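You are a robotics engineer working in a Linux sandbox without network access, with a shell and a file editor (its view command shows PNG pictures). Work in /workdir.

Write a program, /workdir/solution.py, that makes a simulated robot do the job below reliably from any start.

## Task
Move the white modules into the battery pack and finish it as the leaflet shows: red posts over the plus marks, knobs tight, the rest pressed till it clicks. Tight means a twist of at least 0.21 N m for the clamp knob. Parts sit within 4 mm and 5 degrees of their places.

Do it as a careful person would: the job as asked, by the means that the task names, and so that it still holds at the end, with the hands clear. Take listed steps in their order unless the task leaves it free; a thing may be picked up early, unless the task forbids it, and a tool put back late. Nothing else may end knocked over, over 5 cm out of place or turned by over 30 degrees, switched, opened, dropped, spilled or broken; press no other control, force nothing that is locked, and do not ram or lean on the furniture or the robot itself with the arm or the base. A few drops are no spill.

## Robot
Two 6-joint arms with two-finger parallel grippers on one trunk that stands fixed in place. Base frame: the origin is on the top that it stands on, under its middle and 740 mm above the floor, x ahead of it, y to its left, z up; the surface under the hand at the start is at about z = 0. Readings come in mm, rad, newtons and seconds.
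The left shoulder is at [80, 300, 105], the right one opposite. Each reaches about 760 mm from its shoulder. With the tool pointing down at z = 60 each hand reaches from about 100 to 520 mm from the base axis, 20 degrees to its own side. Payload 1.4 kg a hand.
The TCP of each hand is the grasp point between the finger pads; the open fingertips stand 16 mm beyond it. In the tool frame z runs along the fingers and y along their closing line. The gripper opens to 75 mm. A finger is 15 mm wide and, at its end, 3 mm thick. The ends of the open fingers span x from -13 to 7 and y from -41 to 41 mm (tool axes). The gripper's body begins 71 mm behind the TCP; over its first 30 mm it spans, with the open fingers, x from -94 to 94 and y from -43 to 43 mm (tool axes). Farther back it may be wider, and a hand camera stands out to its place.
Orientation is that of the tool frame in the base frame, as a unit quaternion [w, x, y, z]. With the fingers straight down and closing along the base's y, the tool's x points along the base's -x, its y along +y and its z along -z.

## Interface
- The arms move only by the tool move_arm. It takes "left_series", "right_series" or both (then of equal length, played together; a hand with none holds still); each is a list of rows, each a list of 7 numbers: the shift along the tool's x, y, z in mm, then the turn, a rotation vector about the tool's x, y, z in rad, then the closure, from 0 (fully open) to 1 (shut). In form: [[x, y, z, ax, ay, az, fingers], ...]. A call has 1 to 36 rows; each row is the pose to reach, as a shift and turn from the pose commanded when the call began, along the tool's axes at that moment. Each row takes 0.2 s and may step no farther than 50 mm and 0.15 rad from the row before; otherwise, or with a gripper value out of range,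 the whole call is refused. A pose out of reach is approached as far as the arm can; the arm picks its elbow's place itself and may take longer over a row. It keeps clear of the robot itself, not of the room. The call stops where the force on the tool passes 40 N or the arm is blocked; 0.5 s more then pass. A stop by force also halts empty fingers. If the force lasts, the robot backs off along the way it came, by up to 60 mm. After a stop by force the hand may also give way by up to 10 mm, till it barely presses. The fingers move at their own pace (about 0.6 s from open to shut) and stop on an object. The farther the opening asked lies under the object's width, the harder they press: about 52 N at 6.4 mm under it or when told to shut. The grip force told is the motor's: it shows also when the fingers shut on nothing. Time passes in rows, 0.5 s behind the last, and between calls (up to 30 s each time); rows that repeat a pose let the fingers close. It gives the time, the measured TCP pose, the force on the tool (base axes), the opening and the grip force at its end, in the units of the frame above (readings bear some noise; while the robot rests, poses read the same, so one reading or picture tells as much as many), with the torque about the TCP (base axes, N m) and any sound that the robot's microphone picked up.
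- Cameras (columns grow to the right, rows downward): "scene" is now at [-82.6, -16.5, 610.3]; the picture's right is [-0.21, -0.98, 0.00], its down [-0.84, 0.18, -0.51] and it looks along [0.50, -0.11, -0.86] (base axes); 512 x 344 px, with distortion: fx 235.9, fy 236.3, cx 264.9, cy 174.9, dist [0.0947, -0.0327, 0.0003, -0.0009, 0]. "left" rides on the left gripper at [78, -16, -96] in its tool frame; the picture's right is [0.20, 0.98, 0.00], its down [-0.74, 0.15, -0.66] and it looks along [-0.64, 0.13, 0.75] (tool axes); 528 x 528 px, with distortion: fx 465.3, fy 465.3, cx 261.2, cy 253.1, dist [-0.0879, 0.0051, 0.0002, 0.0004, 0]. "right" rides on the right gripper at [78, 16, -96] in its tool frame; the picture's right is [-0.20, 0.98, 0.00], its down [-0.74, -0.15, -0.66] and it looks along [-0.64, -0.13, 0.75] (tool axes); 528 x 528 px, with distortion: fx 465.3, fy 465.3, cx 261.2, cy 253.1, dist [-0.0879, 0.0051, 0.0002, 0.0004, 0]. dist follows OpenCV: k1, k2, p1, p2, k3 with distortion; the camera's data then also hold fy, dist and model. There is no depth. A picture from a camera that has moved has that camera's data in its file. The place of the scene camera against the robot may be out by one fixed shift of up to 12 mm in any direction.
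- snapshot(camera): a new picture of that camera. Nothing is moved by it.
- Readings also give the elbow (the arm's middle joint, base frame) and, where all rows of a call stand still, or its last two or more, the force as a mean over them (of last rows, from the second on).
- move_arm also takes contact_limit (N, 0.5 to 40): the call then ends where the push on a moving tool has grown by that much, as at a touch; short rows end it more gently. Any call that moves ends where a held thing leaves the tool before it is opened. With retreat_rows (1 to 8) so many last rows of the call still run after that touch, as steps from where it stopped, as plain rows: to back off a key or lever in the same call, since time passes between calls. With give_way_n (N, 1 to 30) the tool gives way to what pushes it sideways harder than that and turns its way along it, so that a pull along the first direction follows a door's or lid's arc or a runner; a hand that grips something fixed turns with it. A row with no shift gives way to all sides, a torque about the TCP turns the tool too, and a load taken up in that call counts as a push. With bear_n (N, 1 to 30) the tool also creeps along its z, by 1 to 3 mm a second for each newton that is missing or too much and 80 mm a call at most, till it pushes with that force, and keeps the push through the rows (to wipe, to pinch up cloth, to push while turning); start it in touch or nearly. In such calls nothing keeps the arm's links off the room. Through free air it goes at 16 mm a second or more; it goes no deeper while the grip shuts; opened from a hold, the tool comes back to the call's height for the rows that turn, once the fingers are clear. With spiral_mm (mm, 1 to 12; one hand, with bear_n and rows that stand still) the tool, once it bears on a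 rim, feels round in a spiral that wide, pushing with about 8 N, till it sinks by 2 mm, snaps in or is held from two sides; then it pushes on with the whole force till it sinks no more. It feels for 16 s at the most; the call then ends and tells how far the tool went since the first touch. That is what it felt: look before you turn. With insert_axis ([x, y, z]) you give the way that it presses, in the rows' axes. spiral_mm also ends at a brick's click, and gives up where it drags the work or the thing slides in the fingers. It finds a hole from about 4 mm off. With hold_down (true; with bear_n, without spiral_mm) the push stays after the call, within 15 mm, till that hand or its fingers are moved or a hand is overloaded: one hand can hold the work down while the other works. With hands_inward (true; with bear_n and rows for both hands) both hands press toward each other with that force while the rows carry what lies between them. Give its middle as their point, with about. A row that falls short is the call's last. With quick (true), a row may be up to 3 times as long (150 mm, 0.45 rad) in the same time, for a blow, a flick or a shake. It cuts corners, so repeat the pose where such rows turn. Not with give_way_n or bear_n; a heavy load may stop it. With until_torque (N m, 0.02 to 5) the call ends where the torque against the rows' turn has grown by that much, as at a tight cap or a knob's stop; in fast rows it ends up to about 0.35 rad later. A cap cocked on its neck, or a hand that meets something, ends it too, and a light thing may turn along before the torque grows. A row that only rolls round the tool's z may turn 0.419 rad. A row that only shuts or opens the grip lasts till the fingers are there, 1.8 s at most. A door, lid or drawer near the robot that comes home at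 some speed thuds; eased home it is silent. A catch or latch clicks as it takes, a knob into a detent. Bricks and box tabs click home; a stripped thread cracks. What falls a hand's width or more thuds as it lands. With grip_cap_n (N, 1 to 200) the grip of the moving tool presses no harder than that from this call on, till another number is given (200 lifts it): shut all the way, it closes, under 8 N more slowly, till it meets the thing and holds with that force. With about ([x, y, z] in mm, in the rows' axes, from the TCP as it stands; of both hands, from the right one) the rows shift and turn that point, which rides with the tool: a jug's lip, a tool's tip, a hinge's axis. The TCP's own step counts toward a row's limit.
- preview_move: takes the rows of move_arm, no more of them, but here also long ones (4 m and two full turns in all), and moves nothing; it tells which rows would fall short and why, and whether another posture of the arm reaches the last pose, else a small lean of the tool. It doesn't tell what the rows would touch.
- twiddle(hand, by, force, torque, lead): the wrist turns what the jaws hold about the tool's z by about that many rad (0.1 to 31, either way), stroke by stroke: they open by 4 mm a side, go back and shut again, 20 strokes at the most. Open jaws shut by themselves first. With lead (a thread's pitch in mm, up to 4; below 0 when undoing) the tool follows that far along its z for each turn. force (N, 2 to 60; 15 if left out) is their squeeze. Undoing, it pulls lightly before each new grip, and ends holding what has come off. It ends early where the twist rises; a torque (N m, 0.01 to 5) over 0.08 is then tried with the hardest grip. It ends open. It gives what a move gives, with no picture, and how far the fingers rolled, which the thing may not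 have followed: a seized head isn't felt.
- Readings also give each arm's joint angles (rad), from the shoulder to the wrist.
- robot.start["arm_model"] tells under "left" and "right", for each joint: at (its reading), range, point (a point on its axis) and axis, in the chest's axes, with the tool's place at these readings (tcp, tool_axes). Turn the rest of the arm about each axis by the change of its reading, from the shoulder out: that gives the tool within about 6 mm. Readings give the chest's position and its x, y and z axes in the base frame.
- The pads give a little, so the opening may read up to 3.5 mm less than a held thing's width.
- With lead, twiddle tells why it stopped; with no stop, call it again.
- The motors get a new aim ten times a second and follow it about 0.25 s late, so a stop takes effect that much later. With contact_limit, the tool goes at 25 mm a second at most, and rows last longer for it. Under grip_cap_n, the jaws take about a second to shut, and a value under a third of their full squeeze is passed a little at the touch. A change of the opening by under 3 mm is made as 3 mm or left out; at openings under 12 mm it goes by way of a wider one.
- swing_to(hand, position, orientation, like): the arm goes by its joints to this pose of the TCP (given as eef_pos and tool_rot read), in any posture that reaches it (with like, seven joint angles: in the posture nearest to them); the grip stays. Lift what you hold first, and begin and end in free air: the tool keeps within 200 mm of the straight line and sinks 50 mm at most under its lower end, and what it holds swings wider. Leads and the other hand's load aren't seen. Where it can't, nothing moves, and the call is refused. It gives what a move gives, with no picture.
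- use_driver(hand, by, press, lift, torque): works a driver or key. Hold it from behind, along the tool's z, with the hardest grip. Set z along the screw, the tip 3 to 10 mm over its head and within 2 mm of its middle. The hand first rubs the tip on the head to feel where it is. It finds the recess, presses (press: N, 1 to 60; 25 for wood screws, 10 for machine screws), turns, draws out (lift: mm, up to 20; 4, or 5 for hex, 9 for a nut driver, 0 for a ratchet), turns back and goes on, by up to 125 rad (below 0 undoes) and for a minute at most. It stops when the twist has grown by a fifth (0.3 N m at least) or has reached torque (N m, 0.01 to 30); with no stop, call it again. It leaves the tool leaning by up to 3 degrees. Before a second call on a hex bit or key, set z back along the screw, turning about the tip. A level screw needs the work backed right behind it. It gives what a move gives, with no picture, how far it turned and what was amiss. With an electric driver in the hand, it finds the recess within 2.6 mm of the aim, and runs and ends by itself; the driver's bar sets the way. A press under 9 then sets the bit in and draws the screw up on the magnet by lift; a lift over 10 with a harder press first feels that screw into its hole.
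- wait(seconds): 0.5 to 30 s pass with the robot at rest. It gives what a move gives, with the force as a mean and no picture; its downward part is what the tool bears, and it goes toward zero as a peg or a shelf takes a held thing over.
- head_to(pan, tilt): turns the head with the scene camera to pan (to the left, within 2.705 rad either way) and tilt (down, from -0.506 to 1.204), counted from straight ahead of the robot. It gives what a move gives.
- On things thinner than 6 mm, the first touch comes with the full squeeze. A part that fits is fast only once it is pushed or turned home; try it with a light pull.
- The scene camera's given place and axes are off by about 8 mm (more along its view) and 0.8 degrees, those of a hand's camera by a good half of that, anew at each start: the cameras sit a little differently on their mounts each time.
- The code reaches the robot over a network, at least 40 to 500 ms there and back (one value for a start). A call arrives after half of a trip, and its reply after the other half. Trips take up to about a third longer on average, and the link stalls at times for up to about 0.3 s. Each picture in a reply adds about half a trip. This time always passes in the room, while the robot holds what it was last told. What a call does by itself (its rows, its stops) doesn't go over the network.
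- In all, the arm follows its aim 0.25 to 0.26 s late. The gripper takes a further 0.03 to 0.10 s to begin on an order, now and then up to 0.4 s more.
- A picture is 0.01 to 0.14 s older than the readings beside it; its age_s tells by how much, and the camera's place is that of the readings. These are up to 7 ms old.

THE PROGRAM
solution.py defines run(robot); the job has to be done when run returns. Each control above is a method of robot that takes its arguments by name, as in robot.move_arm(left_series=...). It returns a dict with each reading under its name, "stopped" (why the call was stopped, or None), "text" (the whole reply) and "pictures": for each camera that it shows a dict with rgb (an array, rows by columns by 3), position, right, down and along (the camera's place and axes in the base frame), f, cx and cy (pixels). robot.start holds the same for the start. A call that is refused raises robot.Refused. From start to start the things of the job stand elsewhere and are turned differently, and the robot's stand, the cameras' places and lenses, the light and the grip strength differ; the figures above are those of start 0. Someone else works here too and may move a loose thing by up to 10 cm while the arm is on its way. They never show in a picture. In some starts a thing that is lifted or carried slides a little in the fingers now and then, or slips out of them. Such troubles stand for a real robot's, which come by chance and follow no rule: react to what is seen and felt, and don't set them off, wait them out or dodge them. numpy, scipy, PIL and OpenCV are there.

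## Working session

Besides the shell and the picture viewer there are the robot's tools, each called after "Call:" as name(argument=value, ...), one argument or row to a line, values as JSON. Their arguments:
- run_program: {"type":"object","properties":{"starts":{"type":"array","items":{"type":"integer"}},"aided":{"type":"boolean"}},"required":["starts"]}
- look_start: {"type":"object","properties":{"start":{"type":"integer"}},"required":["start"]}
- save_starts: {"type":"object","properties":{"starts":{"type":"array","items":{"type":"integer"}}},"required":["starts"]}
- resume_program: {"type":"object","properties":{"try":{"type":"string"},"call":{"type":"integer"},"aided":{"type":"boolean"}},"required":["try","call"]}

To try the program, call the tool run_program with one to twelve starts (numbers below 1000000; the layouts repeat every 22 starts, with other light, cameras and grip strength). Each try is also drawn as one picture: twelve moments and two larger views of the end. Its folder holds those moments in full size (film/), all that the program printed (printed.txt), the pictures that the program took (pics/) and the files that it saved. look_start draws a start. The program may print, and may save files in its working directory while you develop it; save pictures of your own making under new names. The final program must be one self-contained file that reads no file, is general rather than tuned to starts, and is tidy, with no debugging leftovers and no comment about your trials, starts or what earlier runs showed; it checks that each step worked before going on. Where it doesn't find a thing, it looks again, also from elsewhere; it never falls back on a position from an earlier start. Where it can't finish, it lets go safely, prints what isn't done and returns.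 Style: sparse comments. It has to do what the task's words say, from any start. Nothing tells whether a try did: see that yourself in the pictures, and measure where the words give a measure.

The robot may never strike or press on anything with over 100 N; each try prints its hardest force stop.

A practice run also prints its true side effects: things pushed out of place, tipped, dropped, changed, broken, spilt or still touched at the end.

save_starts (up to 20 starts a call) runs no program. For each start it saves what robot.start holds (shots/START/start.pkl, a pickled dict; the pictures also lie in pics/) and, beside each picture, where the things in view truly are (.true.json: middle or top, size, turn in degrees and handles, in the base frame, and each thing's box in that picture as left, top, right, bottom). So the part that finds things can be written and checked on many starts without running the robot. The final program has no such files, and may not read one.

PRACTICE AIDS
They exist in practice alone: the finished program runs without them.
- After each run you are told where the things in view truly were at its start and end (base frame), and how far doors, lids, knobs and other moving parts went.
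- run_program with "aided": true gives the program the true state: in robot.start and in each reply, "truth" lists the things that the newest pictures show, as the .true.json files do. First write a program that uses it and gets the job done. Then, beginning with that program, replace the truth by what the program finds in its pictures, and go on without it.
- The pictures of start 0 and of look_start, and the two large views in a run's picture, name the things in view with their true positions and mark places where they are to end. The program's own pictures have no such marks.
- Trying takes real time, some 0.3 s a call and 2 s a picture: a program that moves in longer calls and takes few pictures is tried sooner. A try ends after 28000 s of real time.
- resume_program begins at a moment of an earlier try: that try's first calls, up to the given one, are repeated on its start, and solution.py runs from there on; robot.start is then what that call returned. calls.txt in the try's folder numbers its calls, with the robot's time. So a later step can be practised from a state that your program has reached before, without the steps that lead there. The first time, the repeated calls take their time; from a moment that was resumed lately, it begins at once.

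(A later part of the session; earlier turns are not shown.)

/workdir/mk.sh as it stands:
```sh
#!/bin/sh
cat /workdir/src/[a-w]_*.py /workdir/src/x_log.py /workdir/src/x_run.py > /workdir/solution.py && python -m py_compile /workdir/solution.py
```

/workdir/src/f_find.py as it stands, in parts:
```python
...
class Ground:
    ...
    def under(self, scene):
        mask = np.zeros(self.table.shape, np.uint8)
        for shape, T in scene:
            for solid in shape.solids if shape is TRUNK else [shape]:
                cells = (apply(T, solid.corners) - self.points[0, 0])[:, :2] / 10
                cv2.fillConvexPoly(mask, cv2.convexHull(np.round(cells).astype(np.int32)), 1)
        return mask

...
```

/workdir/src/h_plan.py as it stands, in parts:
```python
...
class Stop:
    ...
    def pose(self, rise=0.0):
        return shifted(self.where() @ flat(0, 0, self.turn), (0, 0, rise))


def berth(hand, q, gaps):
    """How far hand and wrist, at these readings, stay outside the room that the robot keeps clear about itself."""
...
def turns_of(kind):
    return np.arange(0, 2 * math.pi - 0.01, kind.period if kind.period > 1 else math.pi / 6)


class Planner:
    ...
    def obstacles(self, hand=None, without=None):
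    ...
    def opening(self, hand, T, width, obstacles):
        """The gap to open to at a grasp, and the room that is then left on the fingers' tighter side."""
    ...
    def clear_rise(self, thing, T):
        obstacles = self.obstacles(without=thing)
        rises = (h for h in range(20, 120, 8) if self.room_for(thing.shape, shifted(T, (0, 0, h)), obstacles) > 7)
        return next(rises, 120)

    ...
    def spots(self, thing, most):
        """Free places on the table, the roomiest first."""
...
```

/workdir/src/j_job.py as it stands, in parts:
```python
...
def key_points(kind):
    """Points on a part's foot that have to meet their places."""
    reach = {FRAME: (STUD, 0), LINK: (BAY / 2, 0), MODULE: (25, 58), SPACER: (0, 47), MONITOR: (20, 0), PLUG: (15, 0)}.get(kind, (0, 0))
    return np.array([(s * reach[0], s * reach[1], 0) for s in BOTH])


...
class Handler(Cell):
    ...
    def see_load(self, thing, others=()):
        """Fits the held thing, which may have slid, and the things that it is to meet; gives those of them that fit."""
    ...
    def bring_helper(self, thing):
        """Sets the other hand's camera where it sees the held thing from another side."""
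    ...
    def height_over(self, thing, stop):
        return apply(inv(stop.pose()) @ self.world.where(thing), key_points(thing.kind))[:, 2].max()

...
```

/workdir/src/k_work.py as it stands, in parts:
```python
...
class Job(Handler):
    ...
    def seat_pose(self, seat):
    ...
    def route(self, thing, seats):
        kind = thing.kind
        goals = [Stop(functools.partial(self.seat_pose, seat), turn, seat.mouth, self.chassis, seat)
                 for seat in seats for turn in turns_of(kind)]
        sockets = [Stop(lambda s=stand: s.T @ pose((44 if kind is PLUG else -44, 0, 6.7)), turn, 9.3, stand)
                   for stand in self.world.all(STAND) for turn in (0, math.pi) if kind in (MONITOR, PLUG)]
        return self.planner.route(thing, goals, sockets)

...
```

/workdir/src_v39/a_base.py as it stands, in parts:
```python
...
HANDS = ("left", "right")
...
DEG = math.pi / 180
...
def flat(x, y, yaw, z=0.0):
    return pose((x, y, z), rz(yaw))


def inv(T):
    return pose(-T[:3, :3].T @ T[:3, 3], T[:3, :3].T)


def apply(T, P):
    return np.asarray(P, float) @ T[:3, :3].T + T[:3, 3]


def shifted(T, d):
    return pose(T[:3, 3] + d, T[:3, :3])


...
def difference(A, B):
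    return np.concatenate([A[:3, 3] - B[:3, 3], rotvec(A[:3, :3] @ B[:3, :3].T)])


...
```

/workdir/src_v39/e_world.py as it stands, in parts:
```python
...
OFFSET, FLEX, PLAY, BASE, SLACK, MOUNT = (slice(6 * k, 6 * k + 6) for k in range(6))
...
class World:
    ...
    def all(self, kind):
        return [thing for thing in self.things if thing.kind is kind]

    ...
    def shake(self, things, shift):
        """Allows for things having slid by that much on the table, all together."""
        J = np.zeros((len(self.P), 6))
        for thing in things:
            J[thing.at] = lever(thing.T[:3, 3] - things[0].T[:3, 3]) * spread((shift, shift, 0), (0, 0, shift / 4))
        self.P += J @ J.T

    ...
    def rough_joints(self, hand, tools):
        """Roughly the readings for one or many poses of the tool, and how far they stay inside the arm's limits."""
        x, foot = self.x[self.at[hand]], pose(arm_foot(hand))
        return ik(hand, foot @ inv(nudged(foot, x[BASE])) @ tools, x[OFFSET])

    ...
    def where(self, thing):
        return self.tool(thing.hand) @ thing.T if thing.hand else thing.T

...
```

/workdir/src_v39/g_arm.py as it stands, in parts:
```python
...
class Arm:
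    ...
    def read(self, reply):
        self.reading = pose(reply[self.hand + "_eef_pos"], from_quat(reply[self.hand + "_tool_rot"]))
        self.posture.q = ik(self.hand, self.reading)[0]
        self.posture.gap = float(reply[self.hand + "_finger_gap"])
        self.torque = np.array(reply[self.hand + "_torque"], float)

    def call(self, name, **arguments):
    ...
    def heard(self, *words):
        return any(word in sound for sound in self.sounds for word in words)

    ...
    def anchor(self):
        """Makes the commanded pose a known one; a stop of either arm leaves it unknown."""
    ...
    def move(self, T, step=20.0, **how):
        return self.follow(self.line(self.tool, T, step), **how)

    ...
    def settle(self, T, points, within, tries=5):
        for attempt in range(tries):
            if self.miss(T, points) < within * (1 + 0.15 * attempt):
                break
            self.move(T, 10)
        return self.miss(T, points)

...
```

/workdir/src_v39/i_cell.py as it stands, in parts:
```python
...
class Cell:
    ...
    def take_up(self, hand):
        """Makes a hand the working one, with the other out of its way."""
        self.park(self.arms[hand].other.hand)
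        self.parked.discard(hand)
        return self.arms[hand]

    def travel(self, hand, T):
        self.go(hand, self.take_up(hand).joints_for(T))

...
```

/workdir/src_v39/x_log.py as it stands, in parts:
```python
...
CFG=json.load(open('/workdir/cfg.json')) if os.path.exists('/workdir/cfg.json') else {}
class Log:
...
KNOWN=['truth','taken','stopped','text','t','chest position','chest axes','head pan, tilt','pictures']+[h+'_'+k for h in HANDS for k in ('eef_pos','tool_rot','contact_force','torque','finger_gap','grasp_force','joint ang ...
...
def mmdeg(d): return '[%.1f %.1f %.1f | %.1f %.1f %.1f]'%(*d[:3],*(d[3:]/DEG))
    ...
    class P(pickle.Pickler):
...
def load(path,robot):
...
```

View /workdir/v/m.png

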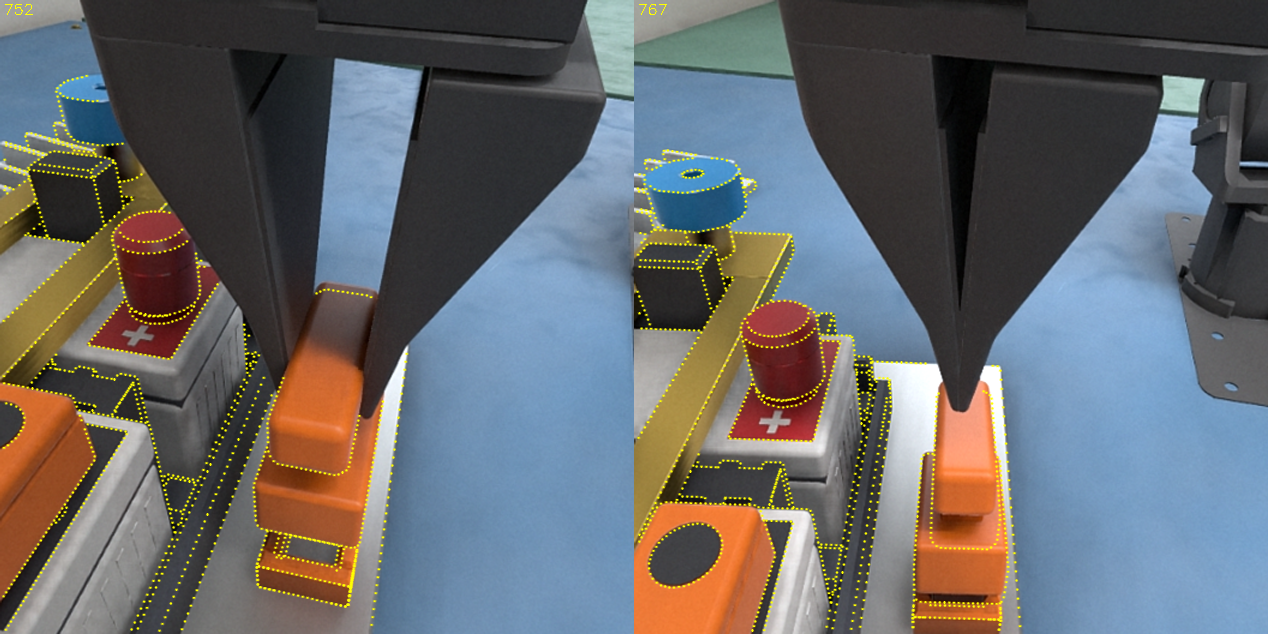

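```bash
cd /workdir; sed -n 140,290p src/e_world.py; sed -n 95,192p src/d_view.py
```

```text
        return T @ local, J

    def mount(self, hand):
        return nudged(TOLD_MOUNT[hand], self.x[self.at[hand]][MOUNT])

    def camera(self, eye):
        if eye in HANDS:
            return self.riding(eye, self.mount(eye), slice(self.at[eye].stop - 6, self.at[eye].stop))
        J = np.zeros((6, len(self.P)))
        J[:, self.at[eye]] = np.eye(6)
        return nudged(self.head, self.x[self.at[eye]]), J

    def place(self, thing):
        if thing.hand:
            return self.riding(thing.hand, thing.T, thing.at)
        J = np.zeros((6, len(self.P)))
        J[:, thing.at] = np.eye(6)
        return thing.T, J

    def where(self, thing):
        return self.tool(thing.hand) @ thing.T if thing.hand else thing.T

    def robot_parts(self, eye=None):
        parts = [(TRUNK, np.eye(4))]
        for hand, arm in self.arms.items():
            parts.append((gripper_shape(round(arm.gap, 1)), self.tool(hand)))
            if hand != eye:
                parts += list(zip(LINKS, self.links(hand, arm.q)))
        return parts

    def scene(self, eye):
        return [(thing.shape, self.where(thing)) for thing in self.things] + self.robot_parts(eye)

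    def aim(self, eye, view):
        """Takes in where a camera stood for a picture."""
        if eye in HANDS:
            arm = self.arms[eye]
            arm.q = ik(eye, view.told @ inv(TOLD_MOUNT[eye]))[0]
            moved = 9.0 if arm.seen_at is None else np.abs(arm.q - arm.seen_at).max()
            keep, arm.seen_at = math.exp(-moved / 0.5 - 0.1 * (moved > 0.002)), arm.q
            at = slice(self.at[eye].start + SLACK.start, self.at[eye].start + SLACK.stop)
            self.x[at] *= keep
            self.P[at] *= keep
            self.P[:, at] *= keep
            self.loosen(at, ARM_SD[SLACK] * math.sqrt(1 - keep ** 2))
        else:
            if self.head is not None:
                self.loosen(self.at[eye], spread(8, 0.7) * angle_between(self.head, view.told))
            self.head = view.told

    def state(self):
        return self.x.copy(), [thing.T for thing in self.things]

    def set_state(self, state, change=None):
        self.x = state[0].copy() if change is None else state[0] + change[:len(self.x)]
        for thing, T in zip(self.things, state[1]):
            thing.T = T if change is None else nudged(T, change[thing.at])

    def relative(self, eye, thing):
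        """The pose of a thing (None: the eye's own gripper) in a camera's frame, and its derivatives."""
        C, JC = self.camera(eye)
        T, JT = self.place(thing) if thing else self.tool(eye, True)
        return C, inv(C) @ T, both_turned(C).T @ (JT - lever(T[:3, 3] - C[:3, 3]) @ JC)

    def sweep(self, view, edges, M, S):
        """The best change of pose M, of covariance S, by the colours beside the edges."""
        Q = apply(M, edges.points)
        values, vectors = np.linalg.eigh(S)
        L = vectors * np.sqrt(np.maximum(values, 0))
        moves = L[:3].T + np.cross(L[3:].T, (Q - M[:3, 3])[:, None])
        B = (moves[..., :2] - moves[..., 2:] * (Q[:, :2] / Q[:, 2:])[:, None]) * view.f / Q[:, None, 2:]
        values, vectors = np.linalg.eigh(np.einsum("nji,nki->jk", B, B) / len(B))
        pixels = np.sqrt(np.maximum(values, 1e-9))
        if pixels.max() < 1.8 or edges.telling.sum() < 6:
            return np.zeros(6), min(pixels.max(), 6.0)
        B = np.einsum("nji,jk->nik", B, vectors).astype(np.float32)
        guesses = self.rng.normal(size=(int(np.clip(20 * np.prod(np.maximum(1, pixels / 2.5)), 150, 5000)), 6)) * 1.3
        guesses[0] = 0
        size = np.clip(0.12 * np.ptp(edges.uv, axis=0).min(), 1.5, 4.5)
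        for gap, jitter in ((size, 3.0), (min(size, 3.0), 1.5), (min(size, 2.5), 0.0)):
            uv = edges.uv[:, None].astype(np.float32) + (B @ guesses.T.astype(np.float32)).transpose(0, 2, 1)
            best = guesses[np.argsort(0.004 * np.sum(guesses ** 2, axis=1) - edges.agreement(view, uv, gap))[:20]]
            guesses = np.vstack([best, np.repeat(best, 15, 0) + self.rng.normal(size=(300, 6)) * np.minimum(jitter / pixels, 0.5)])
        return L @ vectors @ best[0], 2.5

    def best_fit(self, eye, view, thing, doubts, arm):
        """Fits a thing under ever wider doubts, of which a wider one has to do clearly better; gives whether it fits."""
        state, P = self.state(), self.P
        best = (0.2, state, P)
        for level, doubt in enumerate(doubts):
            self.set_state(state)
            self.P = P.copy()
            self.loosen(thing.at, doubt, arm)
            merit = (self.fit(eye, view, thing, least=0.27, gate=45) or 0) - 0.11 * level
            best = max(best, (merit, self.state(), self.P), key=lambda option: option[0])
            if best[0] > 0.66 - 0.22 * level:
                break
        self.set_state(best[1])
        self.P = best[2]
        self.last_merit = best[0] #dbg
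        return best[2] is not P

    def fit(self, eye, view, thing, near=None, least=0.36, gate=30.0):
        """Fits a thing's edges in a picture; if the least share of them fits, takes the result in and gives its merit."""
        start, change = self.state(), np.zeros(len(self.P))
        index = self.things.index(thing) if thing else len(self.things) + 1 + (eye == "right") * (1 + len(LINKS))
        floor = np.diag((spread(0.12, 0.08) if eye in HANDS else spread(1.5, 0.8)) ** 2)
        C, M, H = self.relative(eye, thing)
        S = H @ self.P @ H.T + floor
        edges = Edges(view, C, self.scene(eye), index, step=5 if eye in HANDS else 2.5, most=220)
        if len(edges) < 8:
            return None
        searched = S
        if near is not None:
            N = both_turned(C).T @ np.diag(near ** -2.0) @ both_turned(C)
            searched = np.linalg.inv(np.linalg.inv(S) + N)
        offset, doubt = self.sweep(view, edges, M, searched)
        for sigma in (doubt, 1.2, 0.7) if doubt > 1.5 else (1.3, 0.7):
            pull = np.linalg.solve(S, offset)
            change = self.P @ H.T @ pull
            self.set_state(start, change)
            C, M, H = self.relative(eye, thing)
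            S, base = H @ self.P @ H.T + floor, H @ change
            edges = Edges(view, C, self.scene(eye), index, step=3.5 if eye in HANDS else 2, most=500)
            if len(edges) < 8:
                self.set_state(start)
                return None
            edges.search(view, math.ceil(2 * sigma + 1.5))
            offset = base + floor @ pull
            for wide in (1.5, 1, 1):
                moved = nudged(M, offset - base)
                Q, r, w = edges.errors(view, moved, wide * sigma)
                if thing is None:
                    w = w * (edges.points[:, 2] > -42) * edges.telling
                J = edges.jacobian(view, Q, moved[:3, 3])
                weighted = J.T * w * min(1, edges.length / 25) / (0.3 + 0.3 * sigma) ** 2
                A = weighted @ J
                offset = S @ np.linalg.solve(np.eye(6) + A @ S, A @ offset + weighted @ r)
        pull = np.linalg.solve(S, offset)
        faint = min(0.3, (0.4 * edges.telling.sum() + 4) / ((~edges.telling).sum() + 1))
        counted = np.where(edges.telling, 1.0, faint) * (True if thing else edges.points[:, 2] > -42)
        share = float(counted @ w / (counted.sum() + 2))
        self.last_fit = dict(edges=edges, w=w, M=moved, surprise=float(pull @ offset), share=share) #dbg
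        if share < least or pull @ offset > gate:
            self.set_state(start)
            return None
        PH = self.P @ H.T
        self.set_state(start, PH @ pull)
        self.P -= PH @ np.linalg.solve(np.eye(6) + A @ S, A) @ PH.T
        self.P = (self.P + self.P.T) / 2
        return share - 0.004 * pull @ offset
            near[rows], colour[rows], which[rows] = w[hit], shape.colours[solid[hit]], k
    return near, colour, which


class Edges:
    """Points on the edges that scene[index] shows, with their normals in the picture and the colours beside them."""

    def __init__(self, view, camera, scene, index, step=4.0, most=700, border=0):
        shape, T = scene[index]
        M = inv(camera) @ T
        front = shape.planes[:, :3] @ inv(M)[:3, 3] > shape.planes[:, 3]
        a, b, f1, f2, crease = shape.edges.T
        P = apply(M, shape.corners)
        ids = np.flatnonzero(((front[f1] != front[f2]) | (front[f1] & (crease > 0))) & (np.maximum(P[a, 2], P[b, 2]) > 30))
        A, B = P[a[ids]], P[b[ids]]
        za, zb = np.maximum(A[:, 2], 30), np.maximum(B[:, 2], 30)
        t0, t1 = (za - A[:, 2]) / (zb - A[:, 2] + 1e-9), 1 - (zb - B[:, 2]) / (za - B[:, 2] + 1e-9)
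        count = np.linalg.norm(view.project(A + t1[:, None] * (B - A)) - view.project(A + t0[:, None] * (B - A)), axis=1) / step
        count = np.where(count > 0.35, np.clip(np.round(count), 1, 400), 0).astype(int)
        k = np.repeat(np.arange(len(ids)), count)
        s = (np.arange(count.sum()) - (np.cumsum(count) - count)[k] + 0.5) / count[k]
        edge, t = ids[k], t0[k] + (t1 - t0)[k] * s * za[k] / (s * za[k] + (1 - s) * zb[k])
        along = P[b[edge]] - P[a[edge]]
        Q = P[a[edge]] + t[:, None] * along
        uv = view.project(Q)
        d = view.project(Q + 1e-3 * along) - uv
        normal = np.column_stack([-d[:, 1], d[:, 0]]) / (np.linalg.norm(d, axis=1, keepdims=True) + 1e-12)
        keep = (Q[:, 2] > 30) & (uv.min(1) > -border) & (uv[:, 0] < view.w + border) & (uv[:, 1] < view.h + border)
        keep = np.flatnonzero(keep if border else keep & (lookup(view.valid, uv) > 0.99))
        edge, t, Q, uv, normal = edge[keep], t[keep], Q[keep], uv[keep], normal[keep]

        reach = np.array([0, -0.7, 0.7, -2.2, 2.2])[:, None, None]
        near, colour, which = (v.reshape(5, -1) for v in cast(view.rays(uv + reach * normal).reshape(-1, 3), camera, scene))
        own = 1 / Q[:, 2]
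        kink = np.abs(near[1] + near[2] - 2 * own) * view.f[0] / (0.7 * own)
        keep = (near[0] < 1 / (Q[:, 2] - 0.3)) & ((which[1] == index) | (which[2] == index))
        keep &= (near[3:].max(0) < 1 / (Q[:, 2] - 4)) | np.all((which[3:] == index) | (near[3:] < own), axis=0)
        keep &= (colour[1] != colour[2]) | (kink > 0.5)
        keep &= (colour[3] != colour[4]) | (colour[1] == colour[2])
        keep &= (colour[1] == colour[3]) & (colour[2] == colour[4])
        keep = np.flatnonzero(keep)
        self.thinned = max(1.0, len(keep) / most)
        keep = keep[(np.arange(min(most, len(keep))) * self.thinned).astype(int)]
        self.edge, self.t, self.uv, self.normal = edge[keep], t[keep], uv[keep], normal[keep]
        self.points = apply(inv(M), Q[keep])
        self.left, self.right = colour[3, keep], colour[4, keep]
        self.telling = self.left != self.right
        self.length = step * self.thinned

    def __len__(self):
        return len(self.t)

    def search(self, view, reach, keep=3):
        """The likeliest places of each edge along its normal, and how well they fit."""
        s = np.arange(-reach - 3, reach + 3.1, 0.5)
        line = self.uv[:, None] + s[None, :, None] * self.normal[:, None]
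        aside = 1.2 * self.normal[:, None, ::-1] * (1, -1)
        rgb = (lookup(view.rgb, line) + lookup(view.rgb, line + aside) + lookup(view.rgb, line - aside)) / 3
        grad = np.linalg.norm(rgb[:, 7:-1 - 2] + rgb[:, 6:-2 - 2] - rgb[:, 4:-4 - 2] - rgb[:, 3:-5 - 2], axis=2) / 3
        line, s = line[:, 5:-5], s[6:-6]
        level = rgb[:, 6:-6].mean(2)
        before, here, after = grad[:, :-2], grad[:, 1:-1], grad[:, 2:]
        line = line[:, 1:-1]
        off = 2.5 * self.normal[:, None]
        score = (view.likes(self.left, line - off) + 0.02) * (view.likes(self.right, line + off) + 0.02)
        rising = np.sign(rgb[:, 8:-4].sum(2) - rgb[:, 4:-8].sum(2))
        score[rising * (SHADE[self.right] - SHADE[self.left])[:, None] == -2] = 0
        floor = (2.5 + 0.04 * level) ** 2
        score = score * here ** 2 / (here ** 2 + floor * np.where(self.telling, 4, 1)[:, None])
        score *= (here >= before) & (here > after) & (lookup(view.valid, line) > 0.99)
        place = s + 0.25 * np.clip((after - before) / np.maximum(2 * here - before - after, 1e-6), -1, 1)
        best = np.argsort(-score, axis=1)[:, :keep]
        self.found, self.score = np.take_along_axis(place, best, 1), np.take_along_axis(score, best, 1)
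        self.score[~self.telling] *= 0.5
        return self

    def errors(self, view, M, sigma):
        """The points in the camera's frame at pose M, how far each lies off its found edge, and its weight."""
        Q = apply(M, self.points)
        r = self.found - np.sum((view.project(Q) - self.uv) * self.normal, axis=1)[:, None]
        w = self.score * np.exp(-0.5 * (r / sigma) ** 2)
        total = w.sum(1)
        return Q, (w * r).sum(1) / (total + 1e-9), total / (total + 0.15)

    def jacobian(self, view, Q, about=0.0):
        """Derivatives of the errors by a shift and a turn of the points, in the camera's frame."""
        g = self.normal * view.f / Q[:, 2:]
        g = np.column_stack([g, -np.sum(g * Q[:, :2], axis=1) / Q[:, 2]])
        return np.hstack([g, np.cross(Q - about, g)])

    def agreement(self, view, uv, gap=2.5):
        """How well the colours beside the edges fit if these stand at uv (edges by guesses by 2), for each guess."""
        k = self.telling
        off = gap * self.normal[k][:, None]
        fit = view.likes(self.left[k], uv[k] - off) * view.likes(self.right[k], uv[k] + off)
        swapped = view.likes(self.left[k], uv[k] + off) * view.likes(self.right[k], uv[k] - off)
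        inside = lookup(view.valid, uv[k])
        return ((fit - 0.7 * swapped * fit) * inside).sum(0) / (0.5 * inside.sum(0) + 0.5 * k.sum() + 1e-6)
```

```bash
cd /workdir; for r in 039_start110 039_start106 035_start62; do echo $r; L=$(grep -n "put service plug \[" runs/$r/dbg.txt | head -1 | cut -d: -f1); tail -n +$((L-5)) runs/$r/dbg.txt | grep -v -E "press (8|12|16|20|24) .*\[\]" | cut -c1-130; done; echo 113; L=$(grep -n "put cell monitor \[" runs/045_start113/dbg.txt | head -1 | cut -d: -f1); tail -n +$((L-5)) runs/045_start113/dbg.txt | grep -v -E "press (8|12|16|20|24) .*\[\]" | cut -c1-130 | head -24
```

```text
039_start110
741 ---
741 costs [0.4]
741 pick service plug left lean 20 gap 37 [411.7 285.3   6.9] 
748 at grasp [-0.4 0.4 -0.3 | -0.2 -0.1 -0.1] gap 15.2 16.8
750 ---
750 put service plug [ 75. -94.  12.] lean 20 [363.2 -70.   11.7]
757 helper 0.62 [1.8 0.4 1.7 | 0.6 0.0 -0.1]
760 over [-0.7 -0.2 12.2 | -0.1 -0.0 -0.1] down [-0.9 -0.2 9.0 | -0.4 0.8 0.1] []
763 helper 0.62 [1.4 0.6 0.7 | 0.8 -0.7 -0.2]
766 over [0.1 -0.8 12.9 | -0.2 -0.1 0.1] down [-1.4 0.2 9.8 | -0.6 0.7 -0.1] []
769 helper 0.55 [0.2 0.0 0.1 | 0.0 -0.0 0.0]
771 over [0.4 0.7 12.5 | 0.2 -0.0 0.1] down [0.4 -0.2 9.1 | -0.6 0.4 0.0] []
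774 helper 0.55 [0.1 0.0 0.0 | 0.0 -0.1 0.0]
779 over [-1.5 -0.9 11.9 | -0.0 -0.1 0.1] down [-2.7 0.7 9.5 | -0.6 0.8 -0.1] []
782 helper 0.59 [0.2 -0.0 0.2 | -0.0 0.0 0.0]
786 over [3.0 -0.2 12.3 | -0.0 0.1 0.1] down [2.5 2.1 9.4 | -0.3 0.2 -0.1] []
789 helper 0.62 [0.3 -0.0 0.3 | -0.0 0.0 0.0]
791 over [-0.0 0.6 12.7 | 0.1 0.1 0.1] down [-0.6 -0.5 9.0 | -0.5 0.9 0.0] []
794 helper 0.52 [1.3 0.2 0.2 | 0.4 -1.3 -0.1]
799 over [0.9 -1.4 11.5 | 0.1 -0.0 -0.1] down [0.3 0.3 6.2 | -0.0 0.1 0.2] []
803 KEYS {'heard': 'snap'}
803 press 20 [362.7 -67.3  67.2] ['snap']
039_start106
820 ---
820 costs [1.5]
820 pick service plug left lean 30 gap 37 [411.8 281.8   6.8] 
827 at grasp [-0.4 -0.0 -1.0 | 0.2 -0.2 0.1] gap 15.2 16.8
829 ---
829 put service plug [ 75. -94.  12.] lean 30 [ 216.4 -203.6   11.8]
836 over [-0.1 -0.3 13.1 | -0.0 0.0 0.1] down [0.7 0.2 9.3 | -0.2 0.5 0.0] []
844 over [-0.1 -0.4 12.2 | -0.0 -0.1 -0.0] down [0.1 -0.1 10.1 | -0.3 0.9 0.1] []
849 over [0.1 -0.3 11.3 | -0.1 -0.1 0.0] down [-1.6 0.6 8.4 | -0.2 1.1 0.0] []
853 KEYS {'heard': 'snap'}
853 press 20 [ 214.5 -196.3   65.1] ['snap']
035_start62
774 pick service plug left lean 30 gap 37 [406.2 281.1   6.7] 
776 stand votes 2.71
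778 stand votes 2.88
782 at grasp [1.0 0.3 0.2 | -0.1 0.1 0.1] gap 15.2 16.8
784 ---
784 put service plug [ 75. -94.  12.] lean 31 [ 207.1 -203.4   11.8]
793 over [0.1 -0.3 13.4 | 0.0 0.1 -0.1] down [2.0 2.3 7.4 | 0.1 -0.3 -0.0] []
799 press 28 [ 202.2 -190.9   65.9] []
807 over [-0.8 0.1 13.9 | -0.2 0.2 -0.2] down [1.0 2.1 7.4 | 0.1 -0.1 0.3] []
813 press 28 [ 201.5 -193.1   66.1] []
820 over [0.8 -0.1 13.0 | 0.1 -0.2 0.0] down [1.9 2.7 7.4 | 0.0 -0.1 -0.2] []
826 press 28 [ 201.1 -191.1   65.8] []
832 over [-2.6 -0.5 13.0 | 0.0 0.2 0.2] down [-2.5 1.9 2.8 | -0.2 -0.0 -0.3] []
836 KEYS {'heard': 'snap'}
836 press 20 [ 202.7 -196.2   61.5] ['snap']
840 sees True 0.59 [0.2 -4.5 -2.0 | -1.7 -0.1 -0.6]
840 sits [5.2 0.1 -2.2 | 0.6 -1.8 -0.4]
840 NOT SEEN SEATED
113
708 costs [2.4]
710 pick cell monitor right lean 42 gap 75 [150.1  35.2  10.9] 
718 at grasp [0.0 0.2 0.6 | -0.0 0.1 -0.1] gap 55.0 56.4
720 load 0.35 [1.0 -0.5 -0.7 | 0.4 0.1 0.0]
720 ---
720 put cell monitor [-75. -94.  12.] lean 48 [261.8 131.   11.5]
730 over [0.7 0.6 12.6 | 0.1 -0.1 -0.2] down [0.3 -1.1 8.6 | 1.1 -0.2 0.5] []
735 over [0.0 -0.4 11.2 | -0.2 0.0 -0.0] down [0.0 0.1 9.1 | 2.0 -0.2 0.3] []
739 over [-0.2 -0.5 11.8 | 0.2 -0.1 0.1] down [0.3 1.6 9.2 | 1.1 0.3 0.1] []
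744 over [0.0 -1.3 12.6 | 0.2 -0.1 0.2] down [0.1 -4.4 2.1 | -0.1 -0.1 0.3] []
746 KEYS {'right hand out of reach, approached as far as the arm can': "row 1 (row 1: the arm would meet the robot's body; short b
748 KEYS {'right hand out of reach, approached as far as the arm can': "row 3 (row 3: the arm would meet the robot's body; short b
750 KEYS {'right hand out of reach, approached as far as the arm can': "row 3 (row 3: the arm would meet the robot's body; short b
752 KEYS {'right hand out of reach, approached as far as the arm can': "row 3 (row 3: the arm would meet the robot's body; short b
754 KEYS {'right hand out of reach, approached as far as the arm can': "row 3 (row 3: the arm would meet the robot's body; short b
755 press 28 [251.  132.2  50.1] []
760 ---
768 KEYS {'heard': 'snap'}
768 press 12 [261.5 132.6  76.7] ['snap']
769 proud [np.float64(1.2129307439729615)]
772 ---
772 costs [5.1]
772 pick service plug left lean 47 gap 68 [418.4 586.9  16.3] 
779 at grasp [1.2 0.7 -0.1 | 0.0 0.1 -0.0] gap 47.0 47.5
```

```bash
cd /workdir; cat > exp5.py <<'E'
thing=job.held;hand=thing.hand;arm=job.take_up(hand);world=job.world
seats=[s for st in job.steps for s in st if s.kind is thing.kind]
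stop=job.route(thing,seats)[3]
beside=[stop.base]+[t for t in world.things if t.kind.mass and not t.loose]
tool_at=lambda rise: stop.pose(rise)@inv(thing.T)
off=lambda: mmdeg(difference(inv(stop.pose())@world.where(thing),np.eye(4)))
world.shake(beside,0.7)
job.travel(hand,tool_at(30));job.see_load(thing,beside)
arm.push_at=apply(thing.T,thing.shape.middle)
job.bring_helper(thing)
for d in CFG['offs']:
    aim=stop.pose()[:3,:3]@(*d,0)
    arm.move(shifted(tool_at(stop.mouth+5),aim),10,touching=True);job.see_load(thing,beside)
    arm.settle(shifted(tool_at(stop.mouth+3),aim),apply(thing.T,key_points(thing.kind)),0.8)
    arm.move(shifted(tool_at(-1),aim),6,push=3);a=off()
    if job.height_over(thing,stop)<7: print(d,'went in',a);continue
    axis=arm.command[:3,:3].T@-Z;t0=robot.calls[-1][2]['t']
    r=arm.call('move_arm',**{hand+'_series':[[0]*6+[1.0]]*2},bear_n=CFG['bear'],spiral_mm=CFG['spiral'],insert_axis=axis.tolist())
    print(d,a,'->',off(),'%.0fs'%(r['t']-t0),r['stopped'],r[hand+'_contact_force'],[(k,v) for k,v in r.items() if k not in KNOWN])
    arm.command=arm.reading;arm.anchor()
    if arm.heard('snap'): break
E
echo '{"exp":"exp5.py","from":["039_start110",750],"bear":5,"spiral":4,"offs":[[2.5,0],[0,2.5],[-2.5,0],[0,-2.5],[2,2],[-2,-2],[2,-2],[-2,2]]}' > cfg.json; ./mk.sh
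```

```text
(no output)
```

Call:
resume_program(
  try="039_start110",
  call=750,
  aided=true,
)

```text
start 110: the program ran to its end; ended at 1971 s after 75 calls; force stops 0; side effects: pk plug is still touched; picture: runs/046_start110/film.png
truly, at the start (base frame, mm): pack chassis middle [293.0, -150.0, 42.0], turned 95.0 degrees; pack module middle [167.0, 98.0, 36.0], turned -110.0 degrees; pack module middle [284.0, 208.0, 36.0], turned -100.0 degrees; pack module middle [427.0, 112.0, 36.0], turned -103.0 degrees; pack module middle [636.0, 200.0, 36.0], turned -49.0 degrees; cooling spacer middle [449.0, -369.0, 47.0], turned -94.0 degrees; cooling spacer middle [446.0, -413.0, 47.0], turned -94.0 degrees; cooling spacer middle [443.0, -457.0, 47.0], turned -94.0 degrees; cooling spacer middle [441.0, -501.0, 47.0], turned -94.0 degrees; cooling spacer middle [438.0, -545.0, 47.0], turned -94.0 degrees; clamp frame middle [477.0, -137.0, 18.0], turned -97.0 degrees; clamp knob middle [348.0, -430.0, 15.0], turned 135.0 degrees; clamp knob middle [306.0, -609.0, 15.0], turned 11.0 degrees; busbar link middle [395.0, -650.0, 9.0], turned -166.0 degrees; busbar link middle [250.0, -429.0, 9.0], turned -180.0 degrees; busbar link middle [604.0, -516.0, 9.0], turned 148.0 degrees
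truly, at the end (base frame, mm): pack chassis middle [293.0, -150.0, 42.0], turned 95.0 degrees; pack module middle [271.0, -184.0, 46.0], turned -85.0 degrees; pack module middle [266.0, -118.0, 46.0], turned 95.0 degrees; pack module middle [261.0, -53.0, 46.0], turned -85.0 degrees; pack module middle [277.0, -250.0, 46.0], turned 95.0 degrees; cooling spacer middle [275.0, -217.0, 51.0], turned -85.0 degrees; cooling spacer middle [269.0, -151.0, 51.0], turned -85.0 degrees; cooling spacer middle [258.0, -20.0, 51.0], turned -85.0 degrees; cooling spacer middle [280.0, -282.0, 51.0], turned -85.0 degrees; cooling spacer middle [264.0, -85.0, 51.0], turned -85.0 degrees; clamp frame middle [267.0, -152.0, 72.0], turned -85.0 degrees; clamp knob middle [256.0, 8.0, 91.0], turned -139.0 degrees; clamp knob middle [282.0, -311.0, 91.0], turned 31.0 degrees; busbar link middle [312.0, -148.0, 80.0], turned -86.0 degrees; busbar link middle [231.0, -221.0, 80.0], turned -85.0 degrees; busbar link middle [221.0, -89.0, 80.0], turned -85.0 degrees
[2.5, 0] [2.6 0.9 9.6 | -0.1 0.2 0.1] -> [2.6 0.7 10.0 | 0.0 -0.2 0.2] 17s None [3.5, -2.2, 10.2] [('left_mean force', [-1.25, 1.23, 7.65]), ('right_mean force', [-0.36, 1.01, 0.29]), ("left joints allow a turn about the tool's z of", [1.396, -2.793]), ('the left tool went since the first touch', [0.5, -0.5, -0.2])]
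[0, 2.5] [-2.1 0.2 9.2 | -1.0 1.1 0.0] -> [-3.2 1.5 8.0 | -0.3 0.5 0.5] 17s None [3.2, 0.7, 12.7] [('left_mean force', [-1.2, 2.52, 6.76]), ('right_mean force', [-0.2, 0.63, 0.18]), ("left joints allow a turn about the tool's z of", [1.396, -2.793]), ('the left tool went since the first touch', [0.6, -0.4, -0.3])]
[-2.5, 0] [-2.5 0.7 8.9 | -0.9 0.8 -0.0] -> [-1.4 -1.7 7.2 | -0.5 0.3 0.2] 18s None [-7.9, 6.9, 6.4] [('left_mean force', [-1.71, 1.93, 6.64]), ('right_mean force', [-0.14, 0.49, 0.09]), ("left joints allow a turn about the tool's z of", [1.396, -2.793]), ('the left tool went since the first touch', [0.4, 0.0, -0.3])]
[0, -2.5] [0.3 -1.5 9.2 | -0.2 0.5 -0.1] -> [-2.9 0.6 4.5 | 1.0 0.9 -0.1] 17s None [-1.8, 4.7, 9.7] [('left_mean force', [-1.04, 0.51, 6.39]), ('right_mean force', [-0.15, 0.38, 0.11]), ("left joints allow a turn about the tool's z of", [1.396, -2.793]), ('the left tool went since the first touch', [0.4, -1.0, -3.4])]
[2, 2] went in [1.1 -1.0 5.1 | -0.6 0.2 0.0]
[-2, -2] [-1.1 0.2 8.8 | -0.5 1.0 -0.1] -> [-0.2 -2.2 4.8 | -0.7 1.6 0.2] 17s None [-2.8, 2.1, 6.1] [('left_mean force', [-0.67, 1.13, 6.46]), ('right_mean force', [-0.07, 0.25, 0.0]), ("left joints allow a turn about the tool's z of", [1.396, -2.793]), ('the left tool went since the first touch', [-0.2, 0.4, -2.9])]
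[2, -2] went in [-0.5 -1.3 6.6 | -0.4 1.0 -0.2]
[-2, 2] [-2.2 1.5 7.6 | -0.7 0.6 -0.3] -> [-3.5 1.8 4.7 | -0.0 0.5 0.9] 17s None [0.0, 4.0, 11.4] [('left_mean force', [-0.52, 2.8, 6.49]), ('right_mean force', [0.01, 0.14, 0.09]), ("left joints allow a turn about the tool's z of", [1.396, -2.793]), ('the left tool went since the first touch', [0.7, -0.6, -1.4])]
825 calls 282s {'move_arm': 231, 'snapshot': 23, 'swing_to': 7}
```

```bash
cd /workdir; export OMP_NUM_THREADS=1 OPENBLAS_NUM_THREADS=1; echo '{}' > cfg.json; cat > t88.py <<'E'
import sys;B=sys.argv[1:];sys.argv=['x']
exec(open('rp.py').read())
job=load('runs/%s/ck_%s.pkl'%tuple(B[:2]),None);kind=globals()[B[2]];P=job.planner;W=job.world
seat=[s for st in job.steps for s in st if s.kind is kind][0];t=W.all(kind)[0]
T0=job.seat_pose(seat);obs=P.obstacles(without=t);rise=P.clear_rise(t,T0);print('rise',rise,T0[:3,3],W.x[W.at['left']][OFFSET]/DEG)
rows=[]
for turn in turns_of(kind):
  for h in HANDS:
    for g in kind.grasps:
        T=T0@flat(0,0,turn)@g.T;lean=math.acos(-T[2,2])
        q,m=W.rough_joints(h,np.array([shifted(T,(0,0,r)) for r in (0,15,rise)]))
        if lean<1.2 and m[0]>0.03: rows.append((h,round(lean/DEG),g.width,apply(g.T,(0,0,10)),m.round(2).tolist(),berth(h,q,g.width+10).round(),round(P.opening(h,T,g.width,obs)[1],1),round(g.cost,1)))
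for r in sorted(rows,key=lambda r:-min(r[4][2]*100,r[5][0],r[6]*3))[:16]: print(*r)
E
python t88.py 045_start107 741 MONITOR;python t88.py 045_start107 741 PLUG
```

```text
rise 20 [160.27 307.47  11.46] [-0.86  0.1   0.65 -4.4  -0.21 -5.45]
left 30 21.8 [-21.   0.  34.] [0.22, 0.15, 0.13] [12. 12. 12.] 5.5 2.5
left 34 21.8 [-21.   0.  34.] [0.21, 0.14, 0.12] [15. 14. 14.] 5.2 2.5
left 38 21.8 [-21.   0.  34.] [0.2, 0.13, 0.11] [18. 16. 16.] 5.0 2.5
left 32 21.8 [-16.   0.  41.] [0.19, 0.12, 0.09] [11. 12. 12.] 6.4 1.3
left 26 21.8 [-21.   0.  34.] [0.24, 0.16, 0.14] [ 9. 10. 10.] 4.3 2.5
left 42 21.8 [-21.   0.  34.] [0.18, 0.11, 0.09] [20. 18. 18.] 5.0 2.5
left 40 21.8 [ 0.  0. 41.] [0.18, 0.11, 0.08] [8. 8. 8.] 3.6 0.0
left 46 21.8 [-21.   0.  34.] [0.17, 0.1, 0.08] [22. 20. 19.] 5.0 2.5
left 40 21.8 [-16.   0.  41.] [0.16, 0.09, 0.07] [16. 15. 15.] 5.7 1.3
left 16 21.8 [16.  0. 41.] [0.22, 0.15, 0.13] [ 7. 12. 13.] 3.5 1.3
left 48 21.8 [ 0.  0. 41.] [0.16, 0.09, 0.06] [12. 10. 10.] 3.5 0.0
left 50 21.8 [-21.   0.  34.] [0.15, 0.08, 0.06] [25. 21. 20.] 5.0 2.5
left 24 21.8 [-16.   0.  41.] [0.21, 0.14, 0.11] [6. 8. 9.] 1.5 1.3
left 48 21.8 [-16.   0.  41.] [0.13, 0.07, 0.04] [20. 18. 17.] 5.0 1.3
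left 16 21.8 [ 0.  0. 41.] [0.21, 0.15, 0.12] [3. 8. 8.] 1.5 0.0
left 16 21.8 [-16.   0.  41.] [0.21, 0.14, 0.12] [2. 3. 4.] 0.6 1.3
rise 20 [167.07 157.62  11.71] [-0.86  0.1   0.65 -4.4  -0.21 -5.45]
left 48 47.5 [ 0.   0.  46.5] [0.44, 0.37, 0.35] [30. 37. 39.] 8 1.5
left 42 47.5 [ 0.   0.  46.5] [0.47, 0.41, 0.38] [36. 40. 41.] 8 1.5
left 36 47.5 [ 0.   0.  46.5] [0.48, 0.42, 0.4] [39. 43. 45.] 8 1.5
left 30 47.5 [ 0.   0.  46.5] [0.49, 0.42, 0.4] [42. 47. 48.] 8 1.5
left 24 47.5 [ 0.   0.  46.5] [0.48, 0.41, 0.39] [47. 51. 53.] 8 1.5
left 18 47.5 [ 0.   0.  46.5] [0.46, 0.39, 0.37] [52. 56. 58.] 8 1.5
left 12 47.5 [ 0.   0.  46.5] [0.43, 0.37, 0.35] [57. 62. 62.] 8 1.5
left 20 16.8 [ 0.   0.  46.5] [0.53, 0.47, 0.45] [33. 38. 40.] 8 0.0
left 10 16.8 [ 0.   0.  46.5] [0.45, 0.39, 0.37] [42. 47. 49.] 8 0.0
left 0 16.8 [ 0.   0.  46.5] [0.37, 0.3, 0.28] [52. 59. 61.] 8 0.0
left 56 47.5 [ 0.  -3.5 46.5] [0.35, 0.28, 0.25] [24. 28. 30.] 8 1.0
left 54 47.5 [ 0.  -3.5 46.5] [0.37, 0.3, 0.28] [25. 31. 33.] 8 1.0
left 52 47.5 [ 0.  -3.5 46.5] [0.39, 0.32, 0.3] [27. 33. 36.] 8 1.0
left 50 47.5 [ 0.  -3.5 46.5] [0.41, 0.34, 0.32] [29. 35. 36.] 8 1.0
left 48 47.5 [ 0.  -3.5 46.5] [0.42, 0.35, 0.33] [31. 36. 37.] 8 1.0
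left 46 47.5 [ 0.  -3.5 46.5] [0.43, 0.37, 0.34] [33. 36. 38.] 8 1.0
```

```bash
cd /workdir; export OMP_NUM_THREADS=1 OPENBLAS_NUM_THREADS=1; cat > t89.py <<'E'
import sys;B=sys.argv[1:];sys.argv=['x']
exec(open('rp.py').read())
job=load('runs/%s/ck_%s.pkl'%tuple(B[:2]),None);kind=globals()[B[2]];P=job.planner;W=job.world
seats=[s for st in job.steps for s in st if s.kind is kind];t=W.all(kind)[0]
old=cheapest;N=[]
def cheapest(*a):
    r=old(*a);N.append(r);return r
t0=time.time();r=job.route(t,seats);print(r and r[0],len(N),time.time()-t0);print([(round(a,1),len(b)) for a,b in N[::max(len(N)//25,1)]],N[-1])
print(np.array(P.spots(t,32))[:,:2].astype(int).tolist())
im=np.dstack([job.eyes.ground.table*120,job.eyes.ground.under(P.obstacles(without=t))*200,job.eyes.ground.outline*80]).astype(np.uint8)
for p in P.spots(t,32): im[int(p[1]+950)//10,int(p[0]+150)//10]=255
cv2.imwrite('v/m.png',cv2.resize(im.transpose(1,0,2)[::-1,::-1],None,fx=6,fy=6,interpolation=cv2.INTER_NEAREST))
E
python t89.py 045_start107 741 MONITOR
```

```text
None 3 1.5720250606536865
[(inf, 1), (inf, 1), (inf, 1)] (inf, [(0, np.int64(0), np.int64(1))])
[[150, -40], [220, -40], [520, -40], [120, -100], [190, -100], [510, -110], [220, -160], [500, -180], [200, -230], [530, -240], [260, -260], [460, -260], [330, -280], [400, -290], [200, -300], [80, 100], [280, 0], [510, -310], [260, -330], [260, -100], [450, -340], [330, -350], [470, 10], [110, 20], [150, -160], [380, 80], [180, 20], [80, 500], [380, 500], [390, -380], [510, -380], [150, 510]]
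```

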